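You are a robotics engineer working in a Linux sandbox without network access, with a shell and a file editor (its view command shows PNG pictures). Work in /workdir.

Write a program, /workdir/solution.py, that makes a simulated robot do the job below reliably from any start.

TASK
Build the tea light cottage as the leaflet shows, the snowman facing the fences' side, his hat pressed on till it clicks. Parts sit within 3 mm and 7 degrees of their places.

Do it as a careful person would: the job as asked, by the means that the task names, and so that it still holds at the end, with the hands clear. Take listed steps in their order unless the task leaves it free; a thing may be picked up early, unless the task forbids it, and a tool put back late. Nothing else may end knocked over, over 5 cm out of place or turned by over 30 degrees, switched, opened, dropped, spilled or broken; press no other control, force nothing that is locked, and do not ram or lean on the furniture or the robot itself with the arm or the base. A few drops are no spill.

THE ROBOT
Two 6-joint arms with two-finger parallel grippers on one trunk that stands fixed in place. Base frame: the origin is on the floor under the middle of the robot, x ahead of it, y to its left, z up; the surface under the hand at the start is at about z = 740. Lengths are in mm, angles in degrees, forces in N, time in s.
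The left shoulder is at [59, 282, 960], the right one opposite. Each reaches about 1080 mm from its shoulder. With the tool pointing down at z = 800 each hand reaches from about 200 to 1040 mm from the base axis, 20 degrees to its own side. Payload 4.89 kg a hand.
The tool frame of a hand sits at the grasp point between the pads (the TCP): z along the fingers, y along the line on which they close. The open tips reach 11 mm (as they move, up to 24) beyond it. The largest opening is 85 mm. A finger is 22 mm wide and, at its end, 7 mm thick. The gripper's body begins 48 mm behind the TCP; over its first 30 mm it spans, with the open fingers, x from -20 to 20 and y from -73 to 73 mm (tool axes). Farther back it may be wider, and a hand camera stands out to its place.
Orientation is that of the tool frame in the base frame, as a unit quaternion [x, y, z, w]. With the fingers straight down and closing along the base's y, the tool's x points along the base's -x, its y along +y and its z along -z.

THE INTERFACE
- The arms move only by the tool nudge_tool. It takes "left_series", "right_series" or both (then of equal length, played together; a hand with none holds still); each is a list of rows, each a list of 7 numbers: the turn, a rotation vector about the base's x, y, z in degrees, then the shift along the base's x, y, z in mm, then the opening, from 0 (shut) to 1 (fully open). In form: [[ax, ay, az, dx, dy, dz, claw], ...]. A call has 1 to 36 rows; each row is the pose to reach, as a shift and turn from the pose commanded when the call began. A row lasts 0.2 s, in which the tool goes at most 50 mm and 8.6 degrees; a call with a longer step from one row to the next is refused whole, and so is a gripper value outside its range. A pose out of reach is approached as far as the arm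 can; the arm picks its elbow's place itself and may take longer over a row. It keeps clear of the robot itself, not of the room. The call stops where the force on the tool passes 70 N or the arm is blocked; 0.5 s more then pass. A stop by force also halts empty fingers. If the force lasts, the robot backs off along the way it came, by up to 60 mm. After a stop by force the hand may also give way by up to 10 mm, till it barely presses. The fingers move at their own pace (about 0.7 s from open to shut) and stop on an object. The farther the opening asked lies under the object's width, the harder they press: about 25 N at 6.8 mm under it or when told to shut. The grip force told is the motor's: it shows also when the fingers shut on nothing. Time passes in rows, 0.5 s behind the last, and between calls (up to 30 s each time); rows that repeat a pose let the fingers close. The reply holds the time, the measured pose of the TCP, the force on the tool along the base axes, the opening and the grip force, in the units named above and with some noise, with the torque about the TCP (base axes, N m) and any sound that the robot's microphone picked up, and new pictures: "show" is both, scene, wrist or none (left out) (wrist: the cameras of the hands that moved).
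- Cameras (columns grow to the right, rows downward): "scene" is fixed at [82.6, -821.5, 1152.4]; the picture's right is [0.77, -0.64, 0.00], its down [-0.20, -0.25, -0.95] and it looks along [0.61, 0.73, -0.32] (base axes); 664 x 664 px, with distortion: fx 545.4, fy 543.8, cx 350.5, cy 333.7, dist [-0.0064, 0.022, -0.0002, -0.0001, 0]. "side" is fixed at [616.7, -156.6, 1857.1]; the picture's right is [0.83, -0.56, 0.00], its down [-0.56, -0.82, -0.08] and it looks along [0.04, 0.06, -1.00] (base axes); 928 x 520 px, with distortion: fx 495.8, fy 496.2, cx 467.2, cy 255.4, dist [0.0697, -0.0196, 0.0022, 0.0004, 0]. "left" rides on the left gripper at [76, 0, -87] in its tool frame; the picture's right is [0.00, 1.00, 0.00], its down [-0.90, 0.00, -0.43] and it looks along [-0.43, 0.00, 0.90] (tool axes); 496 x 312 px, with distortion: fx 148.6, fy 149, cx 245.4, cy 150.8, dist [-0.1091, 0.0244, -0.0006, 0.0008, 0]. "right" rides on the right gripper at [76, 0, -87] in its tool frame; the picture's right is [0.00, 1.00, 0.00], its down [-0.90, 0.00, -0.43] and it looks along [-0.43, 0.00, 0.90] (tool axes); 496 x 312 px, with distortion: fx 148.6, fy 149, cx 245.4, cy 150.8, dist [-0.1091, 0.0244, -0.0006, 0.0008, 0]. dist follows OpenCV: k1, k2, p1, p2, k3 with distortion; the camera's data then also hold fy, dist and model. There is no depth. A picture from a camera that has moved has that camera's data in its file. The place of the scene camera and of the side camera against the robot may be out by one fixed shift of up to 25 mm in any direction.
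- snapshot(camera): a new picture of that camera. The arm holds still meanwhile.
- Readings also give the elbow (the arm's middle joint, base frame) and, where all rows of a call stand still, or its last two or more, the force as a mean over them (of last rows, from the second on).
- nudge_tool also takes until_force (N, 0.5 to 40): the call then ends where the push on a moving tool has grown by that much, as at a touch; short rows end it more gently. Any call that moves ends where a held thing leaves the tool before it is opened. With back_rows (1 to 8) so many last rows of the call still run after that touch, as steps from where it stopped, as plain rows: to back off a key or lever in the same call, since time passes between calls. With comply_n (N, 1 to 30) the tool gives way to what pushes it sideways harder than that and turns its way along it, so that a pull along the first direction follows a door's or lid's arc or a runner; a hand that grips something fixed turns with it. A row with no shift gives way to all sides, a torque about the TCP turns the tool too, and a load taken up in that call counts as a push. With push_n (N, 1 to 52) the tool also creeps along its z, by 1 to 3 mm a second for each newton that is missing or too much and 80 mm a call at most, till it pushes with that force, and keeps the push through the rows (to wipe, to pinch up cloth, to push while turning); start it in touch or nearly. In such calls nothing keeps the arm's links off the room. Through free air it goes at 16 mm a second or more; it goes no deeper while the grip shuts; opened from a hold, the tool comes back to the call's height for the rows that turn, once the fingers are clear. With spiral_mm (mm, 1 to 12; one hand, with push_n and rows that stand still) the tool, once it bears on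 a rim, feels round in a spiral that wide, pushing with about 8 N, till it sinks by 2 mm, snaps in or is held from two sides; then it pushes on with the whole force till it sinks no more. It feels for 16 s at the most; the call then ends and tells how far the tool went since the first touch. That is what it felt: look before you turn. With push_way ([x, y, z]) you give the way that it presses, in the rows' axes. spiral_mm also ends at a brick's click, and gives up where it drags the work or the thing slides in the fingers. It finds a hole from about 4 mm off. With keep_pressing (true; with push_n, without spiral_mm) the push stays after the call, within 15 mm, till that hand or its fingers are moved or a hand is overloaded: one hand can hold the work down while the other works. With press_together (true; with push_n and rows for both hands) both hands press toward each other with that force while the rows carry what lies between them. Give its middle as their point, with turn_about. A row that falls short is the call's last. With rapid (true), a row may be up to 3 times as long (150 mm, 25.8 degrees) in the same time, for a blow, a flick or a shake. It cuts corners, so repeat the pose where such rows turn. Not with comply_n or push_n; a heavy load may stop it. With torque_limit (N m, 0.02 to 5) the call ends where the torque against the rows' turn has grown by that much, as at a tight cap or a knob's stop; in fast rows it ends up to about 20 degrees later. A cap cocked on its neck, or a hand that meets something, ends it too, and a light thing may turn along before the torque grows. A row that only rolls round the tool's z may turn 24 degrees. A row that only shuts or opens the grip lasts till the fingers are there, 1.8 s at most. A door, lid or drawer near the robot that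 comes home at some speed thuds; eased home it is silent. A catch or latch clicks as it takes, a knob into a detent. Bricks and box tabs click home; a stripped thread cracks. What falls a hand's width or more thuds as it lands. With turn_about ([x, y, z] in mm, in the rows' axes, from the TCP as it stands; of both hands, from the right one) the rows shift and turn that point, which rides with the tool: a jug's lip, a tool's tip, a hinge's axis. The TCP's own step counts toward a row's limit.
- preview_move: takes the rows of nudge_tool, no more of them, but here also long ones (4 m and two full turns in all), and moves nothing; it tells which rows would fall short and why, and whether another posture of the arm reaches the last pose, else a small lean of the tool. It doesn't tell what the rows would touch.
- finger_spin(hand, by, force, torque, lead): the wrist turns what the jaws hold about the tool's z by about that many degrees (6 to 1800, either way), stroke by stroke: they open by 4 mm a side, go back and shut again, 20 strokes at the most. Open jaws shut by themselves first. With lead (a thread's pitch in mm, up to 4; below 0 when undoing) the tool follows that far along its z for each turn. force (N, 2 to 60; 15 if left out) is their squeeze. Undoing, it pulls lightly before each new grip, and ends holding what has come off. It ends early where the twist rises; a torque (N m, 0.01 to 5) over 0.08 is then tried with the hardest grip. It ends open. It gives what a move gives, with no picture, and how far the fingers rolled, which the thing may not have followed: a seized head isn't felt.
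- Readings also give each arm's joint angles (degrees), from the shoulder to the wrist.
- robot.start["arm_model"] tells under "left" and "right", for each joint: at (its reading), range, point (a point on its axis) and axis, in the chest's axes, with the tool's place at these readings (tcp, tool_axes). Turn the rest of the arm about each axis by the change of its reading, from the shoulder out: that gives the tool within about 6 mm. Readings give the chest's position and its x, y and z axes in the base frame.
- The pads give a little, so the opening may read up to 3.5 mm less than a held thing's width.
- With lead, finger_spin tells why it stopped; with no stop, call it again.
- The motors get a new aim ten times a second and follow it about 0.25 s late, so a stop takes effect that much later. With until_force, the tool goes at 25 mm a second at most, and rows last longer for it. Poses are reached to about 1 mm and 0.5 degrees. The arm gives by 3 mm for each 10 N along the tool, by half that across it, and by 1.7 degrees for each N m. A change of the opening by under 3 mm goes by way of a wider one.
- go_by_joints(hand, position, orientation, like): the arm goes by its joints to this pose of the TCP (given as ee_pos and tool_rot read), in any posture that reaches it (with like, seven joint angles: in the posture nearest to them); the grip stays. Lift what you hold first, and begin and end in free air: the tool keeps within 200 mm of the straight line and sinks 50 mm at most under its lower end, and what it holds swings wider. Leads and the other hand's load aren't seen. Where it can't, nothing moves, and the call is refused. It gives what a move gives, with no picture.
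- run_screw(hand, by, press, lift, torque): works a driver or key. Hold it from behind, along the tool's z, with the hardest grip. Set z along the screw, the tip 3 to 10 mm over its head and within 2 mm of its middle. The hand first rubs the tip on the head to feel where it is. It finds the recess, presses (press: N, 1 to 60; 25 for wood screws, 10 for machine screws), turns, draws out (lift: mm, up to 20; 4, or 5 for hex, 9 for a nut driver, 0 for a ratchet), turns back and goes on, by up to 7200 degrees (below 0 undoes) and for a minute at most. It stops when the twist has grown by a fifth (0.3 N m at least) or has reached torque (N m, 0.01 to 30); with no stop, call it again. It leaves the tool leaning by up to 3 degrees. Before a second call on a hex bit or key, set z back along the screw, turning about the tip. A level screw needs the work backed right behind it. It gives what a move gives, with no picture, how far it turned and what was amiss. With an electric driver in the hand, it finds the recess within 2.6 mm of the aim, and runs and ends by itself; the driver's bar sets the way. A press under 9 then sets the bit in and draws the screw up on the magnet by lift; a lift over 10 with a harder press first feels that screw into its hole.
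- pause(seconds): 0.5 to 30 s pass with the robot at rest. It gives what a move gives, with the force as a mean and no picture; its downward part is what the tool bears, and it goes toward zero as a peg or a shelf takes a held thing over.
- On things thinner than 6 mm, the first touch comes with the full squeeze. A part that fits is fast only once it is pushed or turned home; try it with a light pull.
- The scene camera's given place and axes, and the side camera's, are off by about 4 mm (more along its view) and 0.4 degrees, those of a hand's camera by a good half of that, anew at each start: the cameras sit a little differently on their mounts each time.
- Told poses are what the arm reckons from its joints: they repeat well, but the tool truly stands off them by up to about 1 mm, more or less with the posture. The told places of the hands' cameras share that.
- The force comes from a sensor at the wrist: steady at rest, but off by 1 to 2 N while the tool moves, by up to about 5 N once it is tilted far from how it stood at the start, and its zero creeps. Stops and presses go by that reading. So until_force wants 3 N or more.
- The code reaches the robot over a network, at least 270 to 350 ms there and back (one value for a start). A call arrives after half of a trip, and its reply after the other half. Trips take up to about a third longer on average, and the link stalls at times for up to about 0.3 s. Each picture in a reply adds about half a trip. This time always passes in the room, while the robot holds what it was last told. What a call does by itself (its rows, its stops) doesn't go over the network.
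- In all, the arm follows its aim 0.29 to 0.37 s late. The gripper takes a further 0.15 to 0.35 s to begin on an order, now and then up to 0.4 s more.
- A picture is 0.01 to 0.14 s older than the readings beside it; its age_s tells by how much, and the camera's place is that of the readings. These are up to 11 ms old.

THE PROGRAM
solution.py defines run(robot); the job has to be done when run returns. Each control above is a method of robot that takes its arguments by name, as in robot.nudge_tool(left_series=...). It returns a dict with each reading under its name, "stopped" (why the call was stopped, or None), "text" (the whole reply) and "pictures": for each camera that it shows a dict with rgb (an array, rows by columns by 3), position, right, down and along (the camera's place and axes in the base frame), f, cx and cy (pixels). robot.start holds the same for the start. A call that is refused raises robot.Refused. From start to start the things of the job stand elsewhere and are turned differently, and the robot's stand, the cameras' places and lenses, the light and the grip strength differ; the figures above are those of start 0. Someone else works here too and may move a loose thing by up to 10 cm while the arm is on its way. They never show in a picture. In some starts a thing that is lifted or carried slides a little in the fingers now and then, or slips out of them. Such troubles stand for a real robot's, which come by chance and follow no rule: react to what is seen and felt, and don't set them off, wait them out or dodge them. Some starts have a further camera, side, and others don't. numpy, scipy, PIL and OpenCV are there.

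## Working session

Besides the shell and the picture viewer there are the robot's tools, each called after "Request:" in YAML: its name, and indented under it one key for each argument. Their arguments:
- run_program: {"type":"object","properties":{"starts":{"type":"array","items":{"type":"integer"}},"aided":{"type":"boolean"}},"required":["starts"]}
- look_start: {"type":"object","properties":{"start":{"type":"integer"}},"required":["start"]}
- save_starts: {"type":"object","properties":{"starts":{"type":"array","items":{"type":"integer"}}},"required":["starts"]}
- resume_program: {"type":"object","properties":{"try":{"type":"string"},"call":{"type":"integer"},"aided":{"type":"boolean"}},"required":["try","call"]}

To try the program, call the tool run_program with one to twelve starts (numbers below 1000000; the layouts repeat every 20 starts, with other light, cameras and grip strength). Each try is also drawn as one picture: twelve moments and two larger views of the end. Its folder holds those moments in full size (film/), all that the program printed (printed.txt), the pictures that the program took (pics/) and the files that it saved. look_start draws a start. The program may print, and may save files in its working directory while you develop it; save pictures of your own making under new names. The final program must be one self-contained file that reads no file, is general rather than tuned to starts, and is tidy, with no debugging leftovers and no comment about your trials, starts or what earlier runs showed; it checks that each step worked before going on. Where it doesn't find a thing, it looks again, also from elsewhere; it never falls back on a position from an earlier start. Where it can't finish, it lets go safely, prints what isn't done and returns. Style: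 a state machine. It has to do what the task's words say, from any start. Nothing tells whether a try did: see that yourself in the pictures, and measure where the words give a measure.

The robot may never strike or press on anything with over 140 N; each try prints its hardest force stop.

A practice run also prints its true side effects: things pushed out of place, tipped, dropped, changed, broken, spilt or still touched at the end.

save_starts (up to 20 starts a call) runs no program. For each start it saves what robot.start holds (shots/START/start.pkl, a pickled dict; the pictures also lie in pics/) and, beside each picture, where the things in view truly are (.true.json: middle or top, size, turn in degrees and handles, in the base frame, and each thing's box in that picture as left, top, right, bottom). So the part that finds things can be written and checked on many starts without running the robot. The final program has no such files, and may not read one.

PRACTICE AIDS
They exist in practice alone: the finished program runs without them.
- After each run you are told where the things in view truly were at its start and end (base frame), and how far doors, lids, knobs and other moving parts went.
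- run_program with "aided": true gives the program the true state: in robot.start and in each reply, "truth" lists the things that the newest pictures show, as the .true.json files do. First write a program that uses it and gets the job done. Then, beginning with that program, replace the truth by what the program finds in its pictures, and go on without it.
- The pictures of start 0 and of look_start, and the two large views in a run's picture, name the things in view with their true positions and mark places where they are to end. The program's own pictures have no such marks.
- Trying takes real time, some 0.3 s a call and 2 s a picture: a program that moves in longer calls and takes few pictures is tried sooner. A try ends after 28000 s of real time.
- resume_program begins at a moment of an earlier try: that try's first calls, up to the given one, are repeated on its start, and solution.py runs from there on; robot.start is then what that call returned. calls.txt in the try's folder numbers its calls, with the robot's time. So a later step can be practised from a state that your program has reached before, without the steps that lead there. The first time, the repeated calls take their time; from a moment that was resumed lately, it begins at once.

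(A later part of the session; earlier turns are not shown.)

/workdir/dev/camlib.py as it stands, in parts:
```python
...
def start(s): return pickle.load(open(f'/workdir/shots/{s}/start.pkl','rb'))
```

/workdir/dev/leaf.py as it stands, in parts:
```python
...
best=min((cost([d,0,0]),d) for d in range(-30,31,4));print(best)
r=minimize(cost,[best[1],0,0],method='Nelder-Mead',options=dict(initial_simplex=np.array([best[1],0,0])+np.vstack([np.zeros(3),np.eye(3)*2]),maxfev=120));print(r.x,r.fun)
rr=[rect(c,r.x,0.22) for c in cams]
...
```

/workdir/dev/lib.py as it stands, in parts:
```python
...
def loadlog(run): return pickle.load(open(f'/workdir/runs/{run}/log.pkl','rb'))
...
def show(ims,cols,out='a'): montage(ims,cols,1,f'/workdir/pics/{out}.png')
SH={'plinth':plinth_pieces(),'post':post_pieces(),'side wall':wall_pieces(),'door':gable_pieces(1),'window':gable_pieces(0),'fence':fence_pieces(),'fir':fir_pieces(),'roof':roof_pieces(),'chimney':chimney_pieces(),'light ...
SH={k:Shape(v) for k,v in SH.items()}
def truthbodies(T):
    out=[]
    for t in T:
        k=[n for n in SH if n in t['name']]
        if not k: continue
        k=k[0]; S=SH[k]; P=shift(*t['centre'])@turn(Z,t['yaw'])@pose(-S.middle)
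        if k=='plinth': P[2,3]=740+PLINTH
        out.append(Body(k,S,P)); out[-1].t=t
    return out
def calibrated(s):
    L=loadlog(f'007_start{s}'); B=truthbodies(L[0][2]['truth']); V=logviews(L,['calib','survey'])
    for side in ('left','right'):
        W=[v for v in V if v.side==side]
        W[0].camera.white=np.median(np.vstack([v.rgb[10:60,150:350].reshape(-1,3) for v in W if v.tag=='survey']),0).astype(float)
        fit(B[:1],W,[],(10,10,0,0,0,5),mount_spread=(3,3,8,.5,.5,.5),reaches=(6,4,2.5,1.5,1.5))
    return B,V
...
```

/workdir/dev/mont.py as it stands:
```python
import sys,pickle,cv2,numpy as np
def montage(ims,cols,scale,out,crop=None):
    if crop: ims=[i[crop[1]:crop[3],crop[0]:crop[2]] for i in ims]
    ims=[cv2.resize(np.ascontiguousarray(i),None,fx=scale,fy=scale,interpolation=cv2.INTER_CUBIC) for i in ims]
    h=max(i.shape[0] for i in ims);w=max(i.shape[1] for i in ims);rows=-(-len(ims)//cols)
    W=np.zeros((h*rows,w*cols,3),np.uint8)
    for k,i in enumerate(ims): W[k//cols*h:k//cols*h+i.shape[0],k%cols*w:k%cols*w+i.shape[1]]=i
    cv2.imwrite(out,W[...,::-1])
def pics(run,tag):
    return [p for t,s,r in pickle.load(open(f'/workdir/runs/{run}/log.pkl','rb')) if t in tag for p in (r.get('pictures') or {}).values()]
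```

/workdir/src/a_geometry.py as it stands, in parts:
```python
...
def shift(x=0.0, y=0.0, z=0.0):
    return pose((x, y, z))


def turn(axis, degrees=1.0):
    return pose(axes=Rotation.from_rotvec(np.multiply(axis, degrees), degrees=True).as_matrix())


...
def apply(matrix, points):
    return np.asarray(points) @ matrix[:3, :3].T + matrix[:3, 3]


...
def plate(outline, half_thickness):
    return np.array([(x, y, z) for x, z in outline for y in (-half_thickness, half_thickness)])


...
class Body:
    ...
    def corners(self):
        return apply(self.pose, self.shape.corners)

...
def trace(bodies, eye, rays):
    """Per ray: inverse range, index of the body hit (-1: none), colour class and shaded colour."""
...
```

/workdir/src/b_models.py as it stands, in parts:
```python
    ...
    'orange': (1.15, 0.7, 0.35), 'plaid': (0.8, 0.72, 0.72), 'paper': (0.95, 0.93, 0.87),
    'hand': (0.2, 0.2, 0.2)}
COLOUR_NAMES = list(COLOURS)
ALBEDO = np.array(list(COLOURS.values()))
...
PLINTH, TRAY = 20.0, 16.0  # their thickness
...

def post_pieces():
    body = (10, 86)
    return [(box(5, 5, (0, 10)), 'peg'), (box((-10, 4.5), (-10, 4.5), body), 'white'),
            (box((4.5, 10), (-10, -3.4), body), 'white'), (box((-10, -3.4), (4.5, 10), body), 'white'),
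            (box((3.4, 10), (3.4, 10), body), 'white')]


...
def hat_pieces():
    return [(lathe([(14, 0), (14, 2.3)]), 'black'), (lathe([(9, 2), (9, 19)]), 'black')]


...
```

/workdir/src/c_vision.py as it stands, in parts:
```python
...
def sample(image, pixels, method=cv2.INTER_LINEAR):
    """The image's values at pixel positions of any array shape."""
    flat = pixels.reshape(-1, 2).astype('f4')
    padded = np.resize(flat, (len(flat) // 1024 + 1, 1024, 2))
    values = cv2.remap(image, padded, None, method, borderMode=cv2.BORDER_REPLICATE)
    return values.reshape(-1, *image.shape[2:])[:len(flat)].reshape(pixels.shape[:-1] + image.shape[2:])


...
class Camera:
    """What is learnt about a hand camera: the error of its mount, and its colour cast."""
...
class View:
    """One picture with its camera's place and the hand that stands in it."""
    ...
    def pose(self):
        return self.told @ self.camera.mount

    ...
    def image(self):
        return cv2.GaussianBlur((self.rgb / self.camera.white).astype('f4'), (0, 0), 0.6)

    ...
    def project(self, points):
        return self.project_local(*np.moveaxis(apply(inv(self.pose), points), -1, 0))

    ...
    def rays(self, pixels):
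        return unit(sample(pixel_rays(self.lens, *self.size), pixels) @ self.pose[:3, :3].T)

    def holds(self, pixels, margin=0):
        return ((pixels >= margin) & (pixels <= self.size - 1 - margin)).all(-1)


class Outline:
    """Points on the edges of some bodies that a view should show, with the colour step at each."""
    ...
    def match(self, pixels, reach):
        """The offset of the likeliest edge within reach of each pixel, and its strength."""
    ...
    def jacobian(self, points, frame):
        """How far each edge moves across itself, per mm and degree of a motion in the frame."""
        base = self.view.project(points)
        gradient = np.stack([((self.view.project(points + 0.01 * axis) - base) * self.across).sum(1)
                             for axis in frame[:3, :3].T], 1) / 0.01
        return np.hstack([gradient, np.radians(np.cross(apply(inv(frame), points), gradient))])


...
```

View /workdir/pics/a.png

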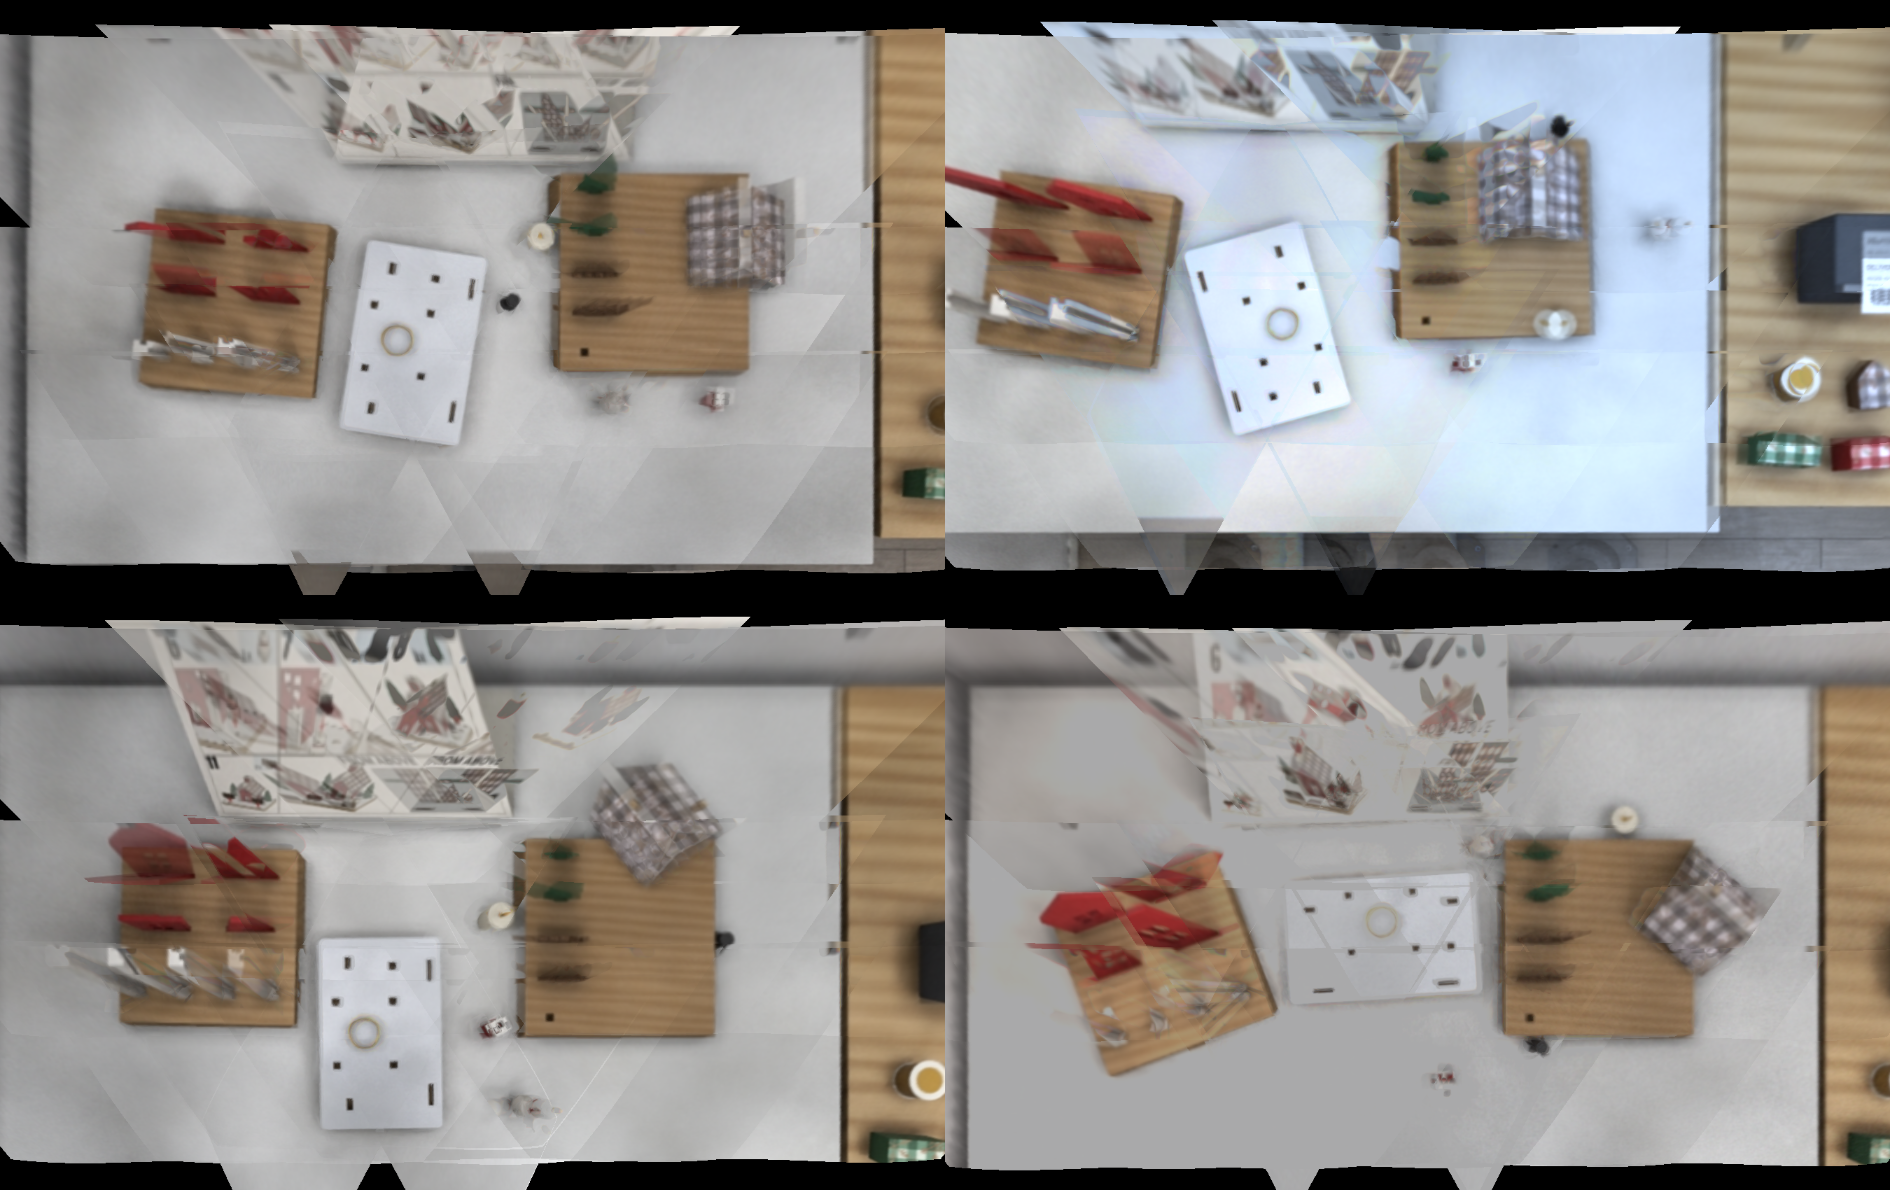

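```bash
cd /workdir/dev; cat > t7.py <<'EOF'
from lib import *
from camlib import start
R=[]
for s in range(20):
    st=start(s)
    for side in ('left','right'):
        im=st['pictures'][side]['rgb']; g=im[:170].reshape(-1,3).astype(float); lo=g[(g.max(1)-g.min(1)<.25*g.max(1))&(g.mean(1)>90)]
        R.append((s,side,np.percentile(lo,70,axis=0).astype(int),(im>=254).all(2).mean().round(2),im[280:,230:270].mean().round()))
print([(s,sd[0],*map(int,w),float(f),int(d)) for s,sd,w,f,d in R])
B,V=calibrated(14); W=[v for v in V if v.side=='left']
B2,V2=calibrated(2); W2=[v for v in V2 if v.side=='right']
montage([W[1].rgb,W[4].rgb,W2[5].rgb,[v for v in V if v.side=='right'][5].rgb],2,1.9,'../pics/a.png')
EOF
python3 t7.py
```

```text
[(0, 'l', 169, 170, 166, 0.0, 28), (0, 'r', 181, 179, 175, 0.0, 20), (1, 'l', 183, 182, 176, 0.0, 22), (1, 'r', 183, 173, 163, 0.0, 27), (2, 'l', 163, 171, 174, 0.0, 27), (2, 'r', 227, 234, 239, 0.0, 32), (3, 'l', 166, 164, 157, 0.0, 21), (3, 'r', 213, 208, 205, 0.0, 28), (4, 'l', 174, 173, 169, 0.0, 24), (4, 'r', 184, 182, 177, 0.0, 26), (5, 'l', 193, 191, 187, 0.0, 30), (5, 'r', 184, 178, 171, 0.0, 26), (6, 'l', 163, 162, 159, 0.0, 26), (6, 'r', 211, 196, 185, 0.0, 33), (7, 'l', 221, 201, 186, 0.0, 32), (7, 'r', 231, 212, 197, 0.0, 34), (8, 'l', 178, 175, 166, 0.0, 25), (8, 'r', 185, 177, 166, 0.0, 21), (9, 'l', 190, 188, 183, 0.0, 32), (9, 'r', 186, 184, 177, 0.0, 28), (10, 'l', 198, 204, 204, 0.0, 33), (10, 'r', 181, 186, 185, 0.0, 26), (11, 'l', 197, 181, 173, 0.0, 30), (11, 'r', 185, 181, 176, 0.0, 25), (12, 'l', 188, 183, 179, 0.0, 26), (12, 'r', 214, 207, 201, 0.0, 34), (13, 'l', 198, 191, 185, 0.0, 36), (13, 'r', 217, 212, 204, 0.0, 34), (14, 'l', 255, 255, 255, 0.5, 66), (14, 'r', 205, 199, 195, 0.0, 35), (15, 'l', 185, 182, 176, 0.0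, 31), (15, 'r', 189, 189, 184, 0.0, 31), (16, 'l', 168, 165, 164, 0.0, 29), (16, 'r', 178, 174, 171, 0.0, 31), (17, 'l', 191, 195, 196, 0.0, 29), (17, 'r', 175, 172, 163, 0.0, 25), (18, 'l', 239, 236, 227, 0.07, 49), (18, 'r', 223, 208, 190, 0.0, 28), (19, 'l', 211, 203, 190, 0.0, 32), (19, 'r', 212, 204, 195, 0.0, 38)]
```

View /workdir/pics/a.png

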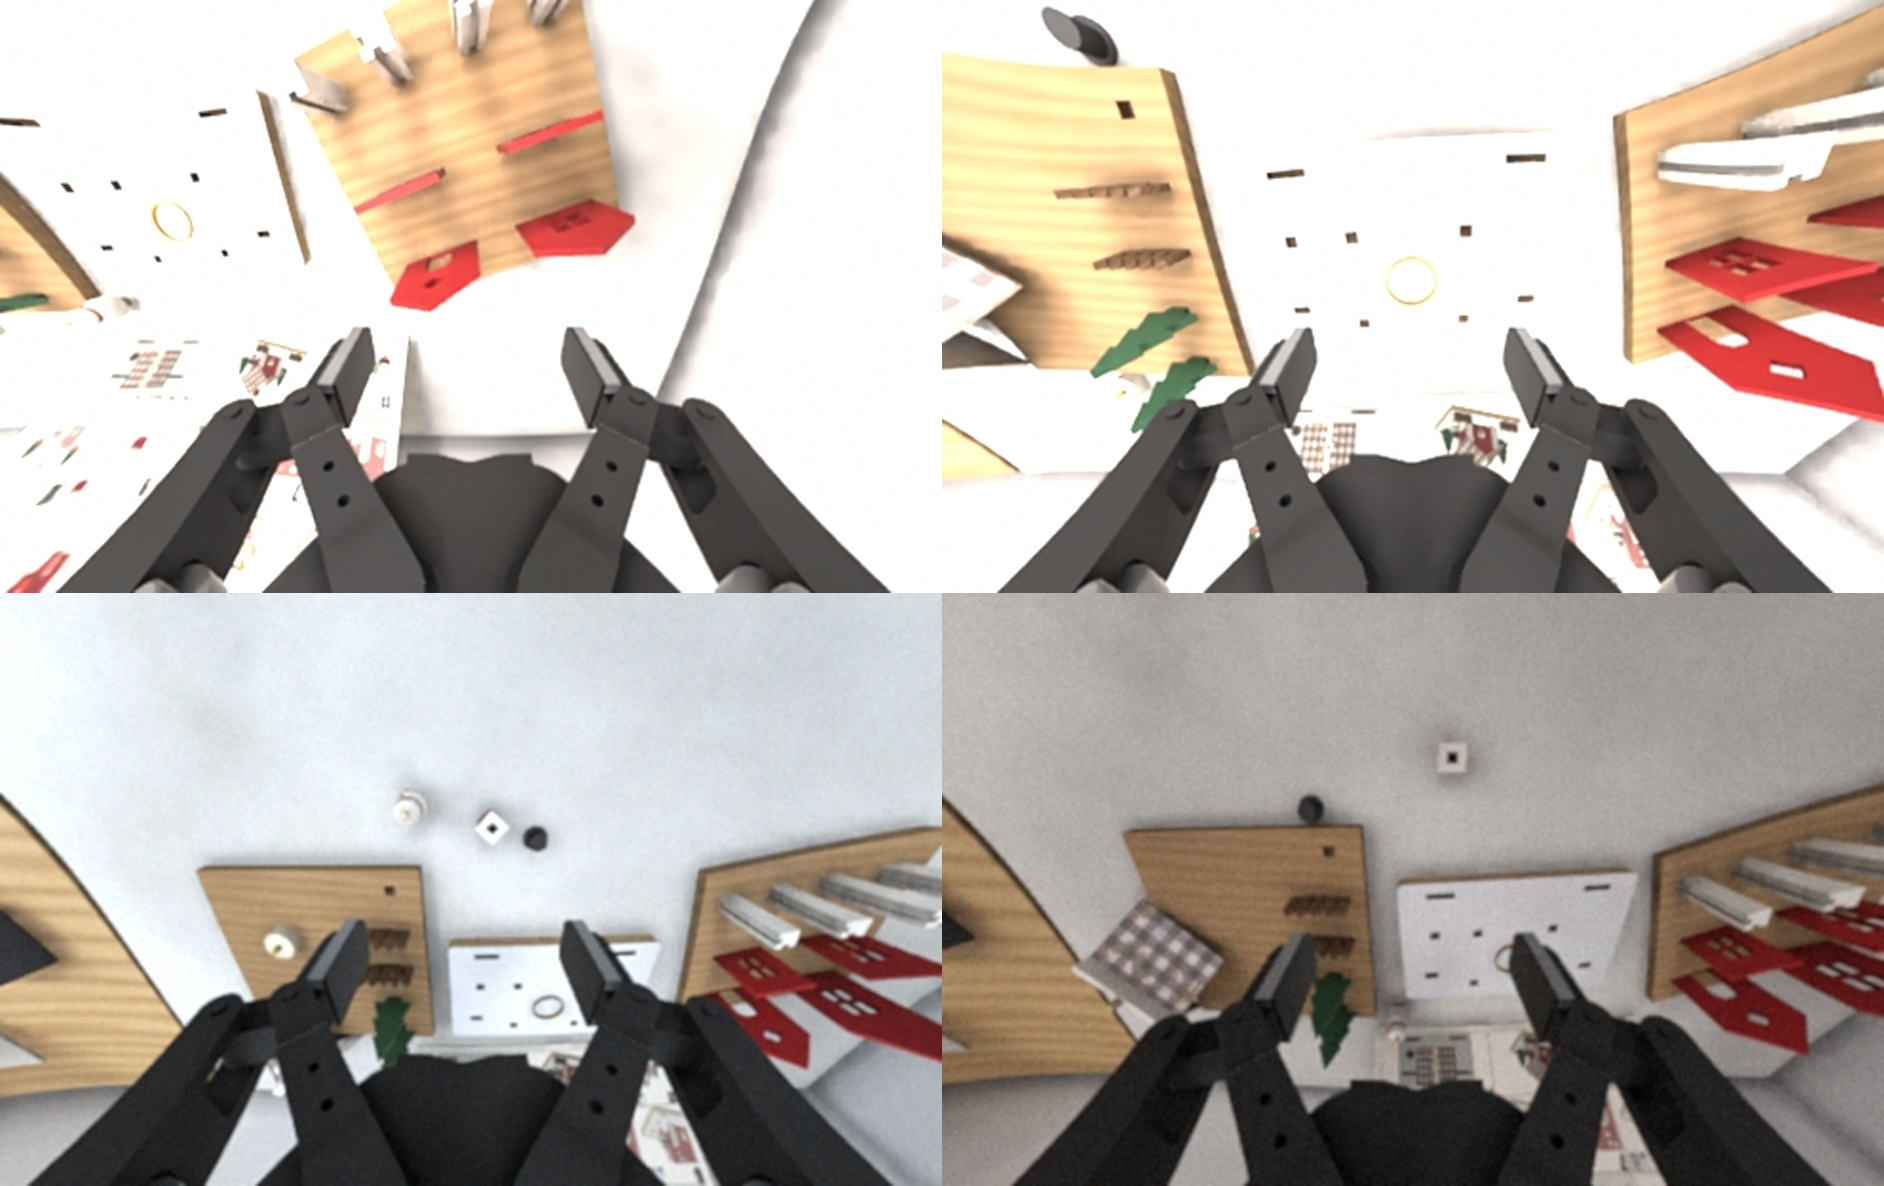

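```bash
cd /workdir/dev; cat leaf.py | head -30; cat > t8.py <<'EOF'
from lib import *
from scipy.optimize import least_squares
B,V=calibrated(0)
ims=[]
def sheet(P,W):
    u,w=np.meshgrid(np.arange(-260,260,.5),np.arange(340,-30,-.5))
    return [sample(v.image,v.project(apply(P,np.dstack([0*u,-u,w]))))*v.holds(v.project(apply(P,np.dstack([0*u,-u,w]))))[...,None] for v in W]
W=[V[2],V[3],V[11]]
g=np.stack(np.meshgrid([0],np.arange(-190,190,2.),np.arange(15,130,2.)),-1).reshape(-1,3)
def sc(x):
    P=shift(x[0],-80,740)@turn(Z,x[2])@turn(Y,x[1]); A=[];M=[]
    for v in W:
        px=v.project(apply(P,g)); im=cv2.GaussianBlur(v.image[...,1],(0,0),1)-cv2.GaussianBlur(v.image[...,1],(0,0),5)
        A.append(sample(im,px)); M.append(v.holds(px,3)&(sample(cv2.GaussianBlur(v.image[...,1],(0,0),4),px)>.5))
    return sum((A[i]*A[j]*M[i]*M[j]).sum() for i,j in((0,1),(1,2),(0,2)))
best=max(((sc((x,a,0)),x,a) for x in range(850,900,3) for a in range(20,42,2))); print(best)
from scipy.optimize import minimize
o=minimize(lambda x:-sc(x),[best[1],best[2],0.],method='Nelder-Mead',options=dict(initial_simplex=np.r_[[[best[1],best[2],0.]],np.array([best[1],best[2],0.])+np.eye(3)]));print(o.x)
x=o.x; P=shift(x[0],-80,740)@turn(Z,x[2])@turn(Y,x[1])
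L=loadlog('007_start0'); sv=View(L[0][2]['pictures']['scene'],Camera(),None)
ims=[(i*170).clip(0,255).astype('uint8') for i in sheet(P,[V[3],V[11],V[2],sv])]
for im in ims:
    for u in range(-250,251,50): cv2.putText(im,str(u),((u+260)*2-12,735),0,.45,(0,255,255)); cv2.line(im,((u+260)*2,700),((u+260)*2,720),(0,255,255))
    for w in range(0,340,50): cv2.putText(im,str(w),(25,(340-w)*2+4),0,.45,(0,255,255)); cv2.line(im,(0,(340-w)*2),(20,(340-w)*2),(0,255,255))
montage(ims,2,.9,'../pics/a.png')
EOF
python3 t8.py
```

```text
from camlib import *
from scipy.optimize import minimize
from scipy.spatial.transform import Rotation as Rot
cams=[Cam(p) for p in pickle.load(open('../runs/003_start0/pics.pkl','rb'))]
imgs=np.array([c.rgb for c in cams]).astype(np.float32)
gm=cv2.cvtColor(np.median(imgs,0).astype(np.uint8),cv2.COLOR_RGB2GRAY)
mask=(imgs.mean(3).max(0)>110).astype(np.uint8); mask=cv2.erode(mask,np.ones((5,5),np.uint8))
def rect(c,par,res):
    d,a,b=par
    R=Rot.from_euler('zy',[b,a],degrees=True)
    n=R.apply([-0.88,0,0.47]);up=R.apply([0.47,0,0.88]);rt=R.apply([0,-1,0])
    n/=np.linalg.norm(n);up/=np.linalg.norm(up)
    o=np.array([866+.47*150,-75,740+.88*150])+n*d
    u,v=np.meshgrid(np.arange(-220,220,res),np.arange(160,-160,-res))
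    P=o+u[...,None]*rt+v[...,None]*up
    P=P.reshape(-1,3)
    uv=c.proj(P).reshape(*u.shape,2).astype(np.float32)
    cc=(P-c.pos)@c.R.T
    ok=(np.hypot(cc[:,0],cc[:,1])/cc[:,2]<1.3).reshape(u.shape)
    im=cv2.remap(c.rgb,uv[...,0],uv[...,1],cv2.INTER_CUBIC).astype(np.float32)
    m=cv2.remap(mask,uv[...,0],uv[...,1],cv2.INTER_NEAREST)*ok
    w=m/(np.linalg.norm(P-c.pos,axis=1).reshape(u.shape)/150)**4
    return im,w
def cost(par):
    r=[rect(c,par,2.5) for c in cams]
    g=np.array([i.mean(2)-cv2.GaussianBlur(i.mean(2),(0,0),4) for i,w in r]);w=np.array([w for i,w in r])
    m=(g*w).sum(0)/(w.sum(0)+1e-9)
    return (((g-m)**2)*w).sum()/(g*g*w).sum()
best=min((cost([d,0,0]),d) for d in range(-30,31,4));print(best)
r=minimize(cost,[best[1],0,0],method='Nelder-Mead',options=dict(initial_simplex=np.array([best[1],0,0])+np.vstack([np.zeros(3),np.eye(3)*2]),maxfev=120));print(r.x,r.fun)
(np.float32(303.98352), 871, 30)
[871.91  29.81  -0.44]
```

View /workdir/pics/a.png

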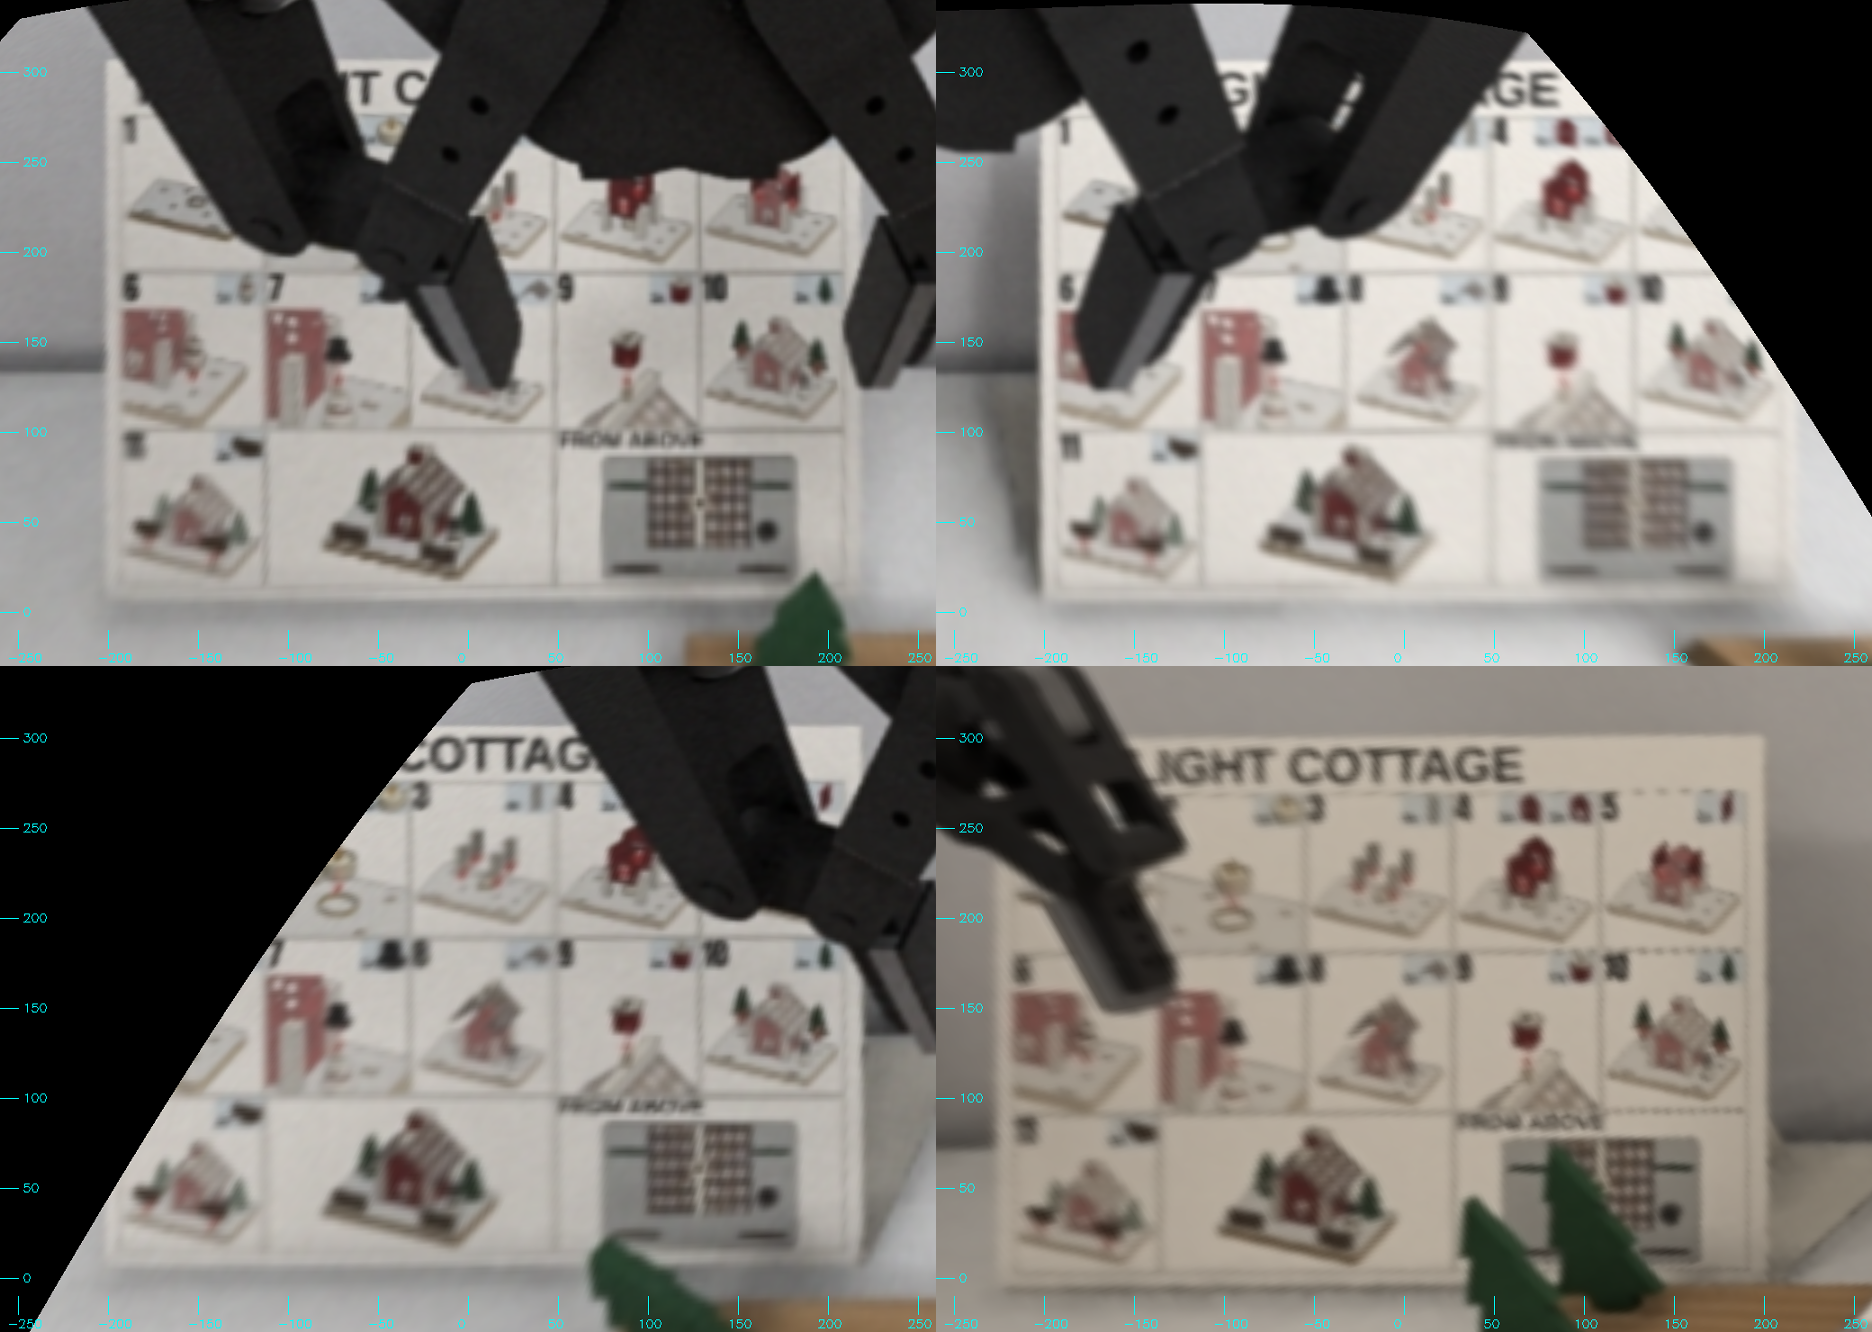

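```bash
cd /workdir/src; python3 - <<'EOF'
s=open('b_models.py').read()
s=s.replace('''def post_pieces():''','''def tray_pieces(half_length, half_width):
    return [(box(half_length, half_width, (-TRAY, 0)), 'wood')]


def leaflet_pieces():
    """The leaflet leans back along +x on its stand; its boldest pictures help to find it."""
    pictures = [((-174, -67), (18, 87), 'plaid'), ((-5, 70), (25, 65), 'brown'),
                ((168, 200), (125, 167), 'pink'), ((88, 121), (105, 167), 'pink')]
    return [(plate([(3.5, 6), (153.5, 266), (220, 0), (8, 0)], 210), 'paper')] + [
        (apply(turn(Y, 30), box((-0.3, 1), y, z)), colour) for y, z, colour in pictures]


def post_pieces():''')
s=s.replace("'hand': (0.2, 0.2, 0.2)}","'pink': (0.95, 0.62, 0.6), 'hand': (0.2, 0.2, 0.2)}")
open('b_models.py','w').write(s)
EOF
cd ../dev; python3 - <<'EOF'
s=open('lib.py').read()
s=s.replace("'hat':hat_pieces()}","'hat':hat_pieces(),'big':tray_pieces(140,135),'small':tray_pieces(125,125),'leaflet':leaflet_pieces(),'table':[(box(1500,1500,(-30,0)),'table')]}")
s=s.replace("W[0].camera.white=np.median(np.vstack([v.rgb[10:60,150:350].reshape(-1,3) for v in W if v.tag=='survey']),0).astype(float)","W[0].camera.white=table_white([v for v in W if v.tag=='survey'])")
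s=s.replace("k=[n for n in SH if n in t['name']]","k=[n for n in list(SH)[:10] if n in t['name']]")
s+='''
def table_white(views):
    px=np.vstack([v.rgb[5:150:3,100:400:3].reshape(-1,3) for v in views]).astype(float)
    px=px[(np.ptp(px,axis=1)<.22*px.max(1))&(px.mean(1)>.7*np.percentile(px.mean(1),80))]
    w=np.median(px,0)
    if w.max()>250: w=np.maximum(w,5*np.median([v.rgb[285:,230:270] for v in views]))
    return w
TABLE=Body('table',SH['table'],shift(600,0,740))
'''
open('lib.py','w').write(s)
EOF
cat > t9.py <<'EOF'
from lib import *
import collections
D=collections.defaultdict(list)
for s in (0,1,2,4,5,6,8,9,14,17):
    B,V=calibrated(s); B=[b for b in B if b.t['tilt']<12]
    f=[b for b in B if b.name=='fence']; d=[b for b in B if b.name=='door'][0]
    x0=min(q.pose[0,3] for q in f)
    big=Body('big',SH['big'],shift(x0+57,f[0].pose[1,3]-85,756)); small=Body('small',SH['small'],d.pose@shift(-60,-76,10))
    leaf=Body('leaflet',SH['leaflet'],shift(x0+221,f[0].pose[1,3]+162,740))
    B+=[big,small]+([leaf] if s==0 else [])
    for b in B[1:]:
        sc=[TABLE]+B
        if b.name=='roof': fit([b],V,sc,(8,8,8,8,8,3),reaches=(8,6,4,3,2))
        else: fit([b],V,sc,(4,4,0,0,0,3),reaches=(5,3,2))
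    for b in (big,small):
        r=collections.defaultdict(list)
        for v in V:
            O=Outline([b],v,[TABLE]+[q for q in B if q is not b]); 
            if len(O.points)<5: continue
            m,st=O.match(v.project(O.points),3); loc=apply(inv(b.pose),O.points); J=O.jacobian(O.points,b.pose); h=b.shape.corners.max(0)
            for ax in (0,1):
                k=(abs(loc[:,ax])>h[ax]-.1)&(abs(loc[:,1-ax])<h[1-ax]-5)&(st>.05); r[ax]+=list((m/J[:,ax]*np.sign(loc[:,ax]))[k]); r[2+ax]+=list(np.sign(loc[k,ax]))
        if s<5: print(s,b.name,[round(np.median(np.array(r[a])[np.array(r[2+a])==g]),1) for a in (0,1) for g in (-1,1)])
    for side in ('left','right'):
        E=collections.defaultdict(list)
        for v in V:
            if v.side!=side: continue
            px=np.mgrid[:312,:496][::-1].reshape(2,-1).T; near,own,col,rgb=trace([v.hand,TABLE]+B,v.eye,v.rays(px))
            up=rgb[:,0]/ALBEDO[col,0]>.9; key=(col*2+up).reshape(312,496).astype('uint8'); k5=np.ones((3,3),'uint8')
            ok=(cv2.erode(key,k5)==cv2.dilate(key,k5))&(own.reshape(312,496)>1)
            for q in np.unique(key[ok]): E[q].append(v.image[ok&(key==q)])
        for q in E:
            a=np.vstack(E[q])
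            if len(a)>25 and not(s==14 and side=='left'): D[q].append(np.percentile(a,[50],axis=0)[0].tolist()+np.percentile(a.mean(1),[10,90]).tolist())
for q in sorted(D):
    a=np.array(D[q]); c=a[:,:3]/a[:,:3].mean(1,keepdims=True)
    print(COLOUR_NAMES[q//2].ljust(7),'top ' if q%2 else 'side',len(a),np.median(a[:,:3],0),'L sd %.2f'%a[:,:3].mean(1).std(),'chroma sd',c.std(0),'L10/90',np.median(a[:,3:],0))
EOF
python3 t9.py 2>&1 | grep -v Warn
```

```text
0 big [np.float64(0.1), np.float64(0.4), np.float64(0.1), np.float64(-0.1)]
0 small [np.float64(0.2), np.float64(-0.1), np.float64(0.2), np.float64(0.4)]
1 big [np.float64(0.0), np.float64(0.1), np.float64(0.0), np.float64(0.0)]
1 small [np.float64(0.3), np.float64(0.0), np.float64(0.1), np.float64(0.1)]
2 big [np.float64(0.0), np.float64(0.6), np.float64(-0.1), np.float64(-0.1)]
2 small [np.float64(0.4), np.float64(-0.0), np.float64(0.0), np.float64(0.3)]
4 big [np.float64(0.3), np.float64(0.4), np.float64(0.2), np.float64(0.0)]
4 small [np.float64(0.6), np.float64(0.1), np.float64(0.1), np.float64(0.5)]
snow    top  19 [1.07 1.09 1.12] L sd 0.04 chroma sd [0. 0. 0.] L10/90 [1.01 1.19]
white   side 19 [0.67 0.64 0.61] L sd 0.05 chroma sd [0.01 0.   0.01] L10/90 [0.32 0.86]
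white   top  19 [1.13 1.11 1.09] L sd 0.07 chroma sd [0. 0. 0.] L10/90 [0.98 1.19]
cream   side 14 [0.56 0.54 0.49] L sd 0.10 chroma sd [0.03 0.   0.03] L10/90 [0.39 0.64]
cream   top  16 [1.13 1.09 1.02] L sd 0.07 chroma sd [0. 0. 0.] L10/90 [0.99 1.14]
wood    side 19 [0.45 0.37 0.27] L sd 0.03 chroma sd [0.01 0.   0.01] L10/90 [0.25 0.47]
wood    top  19 [0.7  0.57 0.42] L sd 0.03 chroma sd [0.   0.   0.01] L10/90 [0.42 0.68]
peg     side 14 [0.66 0.56 0.43] L sd 0.06 chroma sd [0.02 0.01 0.02] L10/90 [0.5  0.66]
peg     top  2 [1.02 0.89 0.71] L sd 0.02 chroma sd [0.01 0.   0.01] L10/90 [0.81 0.96]
brown   side 19 [0.35 0.26 0.18] L sd 0.06 chroma sd [0.05 0.   0.05] L10/90 [0.18 0.38]
hole    top  19 [0.32 0.28 0.23] L sd 0.05 chroma sd [0.05 0.01 0.05] L10/90 [0.17 0.39]
red     side 19 [0.51 0.14 0.14] L sd 0.02 chroma sd [0.03 0.02 0.02] L10/90 [0.19 0.32]
red     top  19 [0.73 0.26 0.26] L sd 0.02 chroma sd [0.04 0.02 0.02] L10/90 [0.35 0.48]
green   side 19 [0.23 0.33 0.24] L sd 0.02 chroma sd [0.01 0.01 0.01] L10/90 [0.21 0.32]
brass   side 5 [0.6  0.48 0.23] L sd 0.02 chroma sd [0.04 0.02 0.06] L10/90 [0.39 0.55]
brass   top  1 [1.06 0.96 0.73] L sd 0.00 chroma sd [0. 0. 0.] L10/90 [0.82 1.02]
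orange  side 6 [0.83 0.68 0.43] L sd 0.07 chroma sd [0.03 0.01 0.04] L10/90 [0.52 0.77]
plaid   side 2 [0.66 0.63 0.61] L sd 0.07 chroma sd [0. 0. 0.] L10/90 [0.4  0.78]
plaid   top  19 [0.71 0.67 0.66] L sd 0.08 chroma sd [0.01 0.   0.01] L10/90 [0.5  0.95]
paper   side 2 [0.98 0.96 0.93] L sd 0.00 chroma sd [0. 0. 0.] L10/90 [0.19 1.16]
pink    side 2 [0.79 0.6  0.58] L sd 0.01 chroma sd [0.04 0.02 0.02] L10/90 [0.34 0.91]
```

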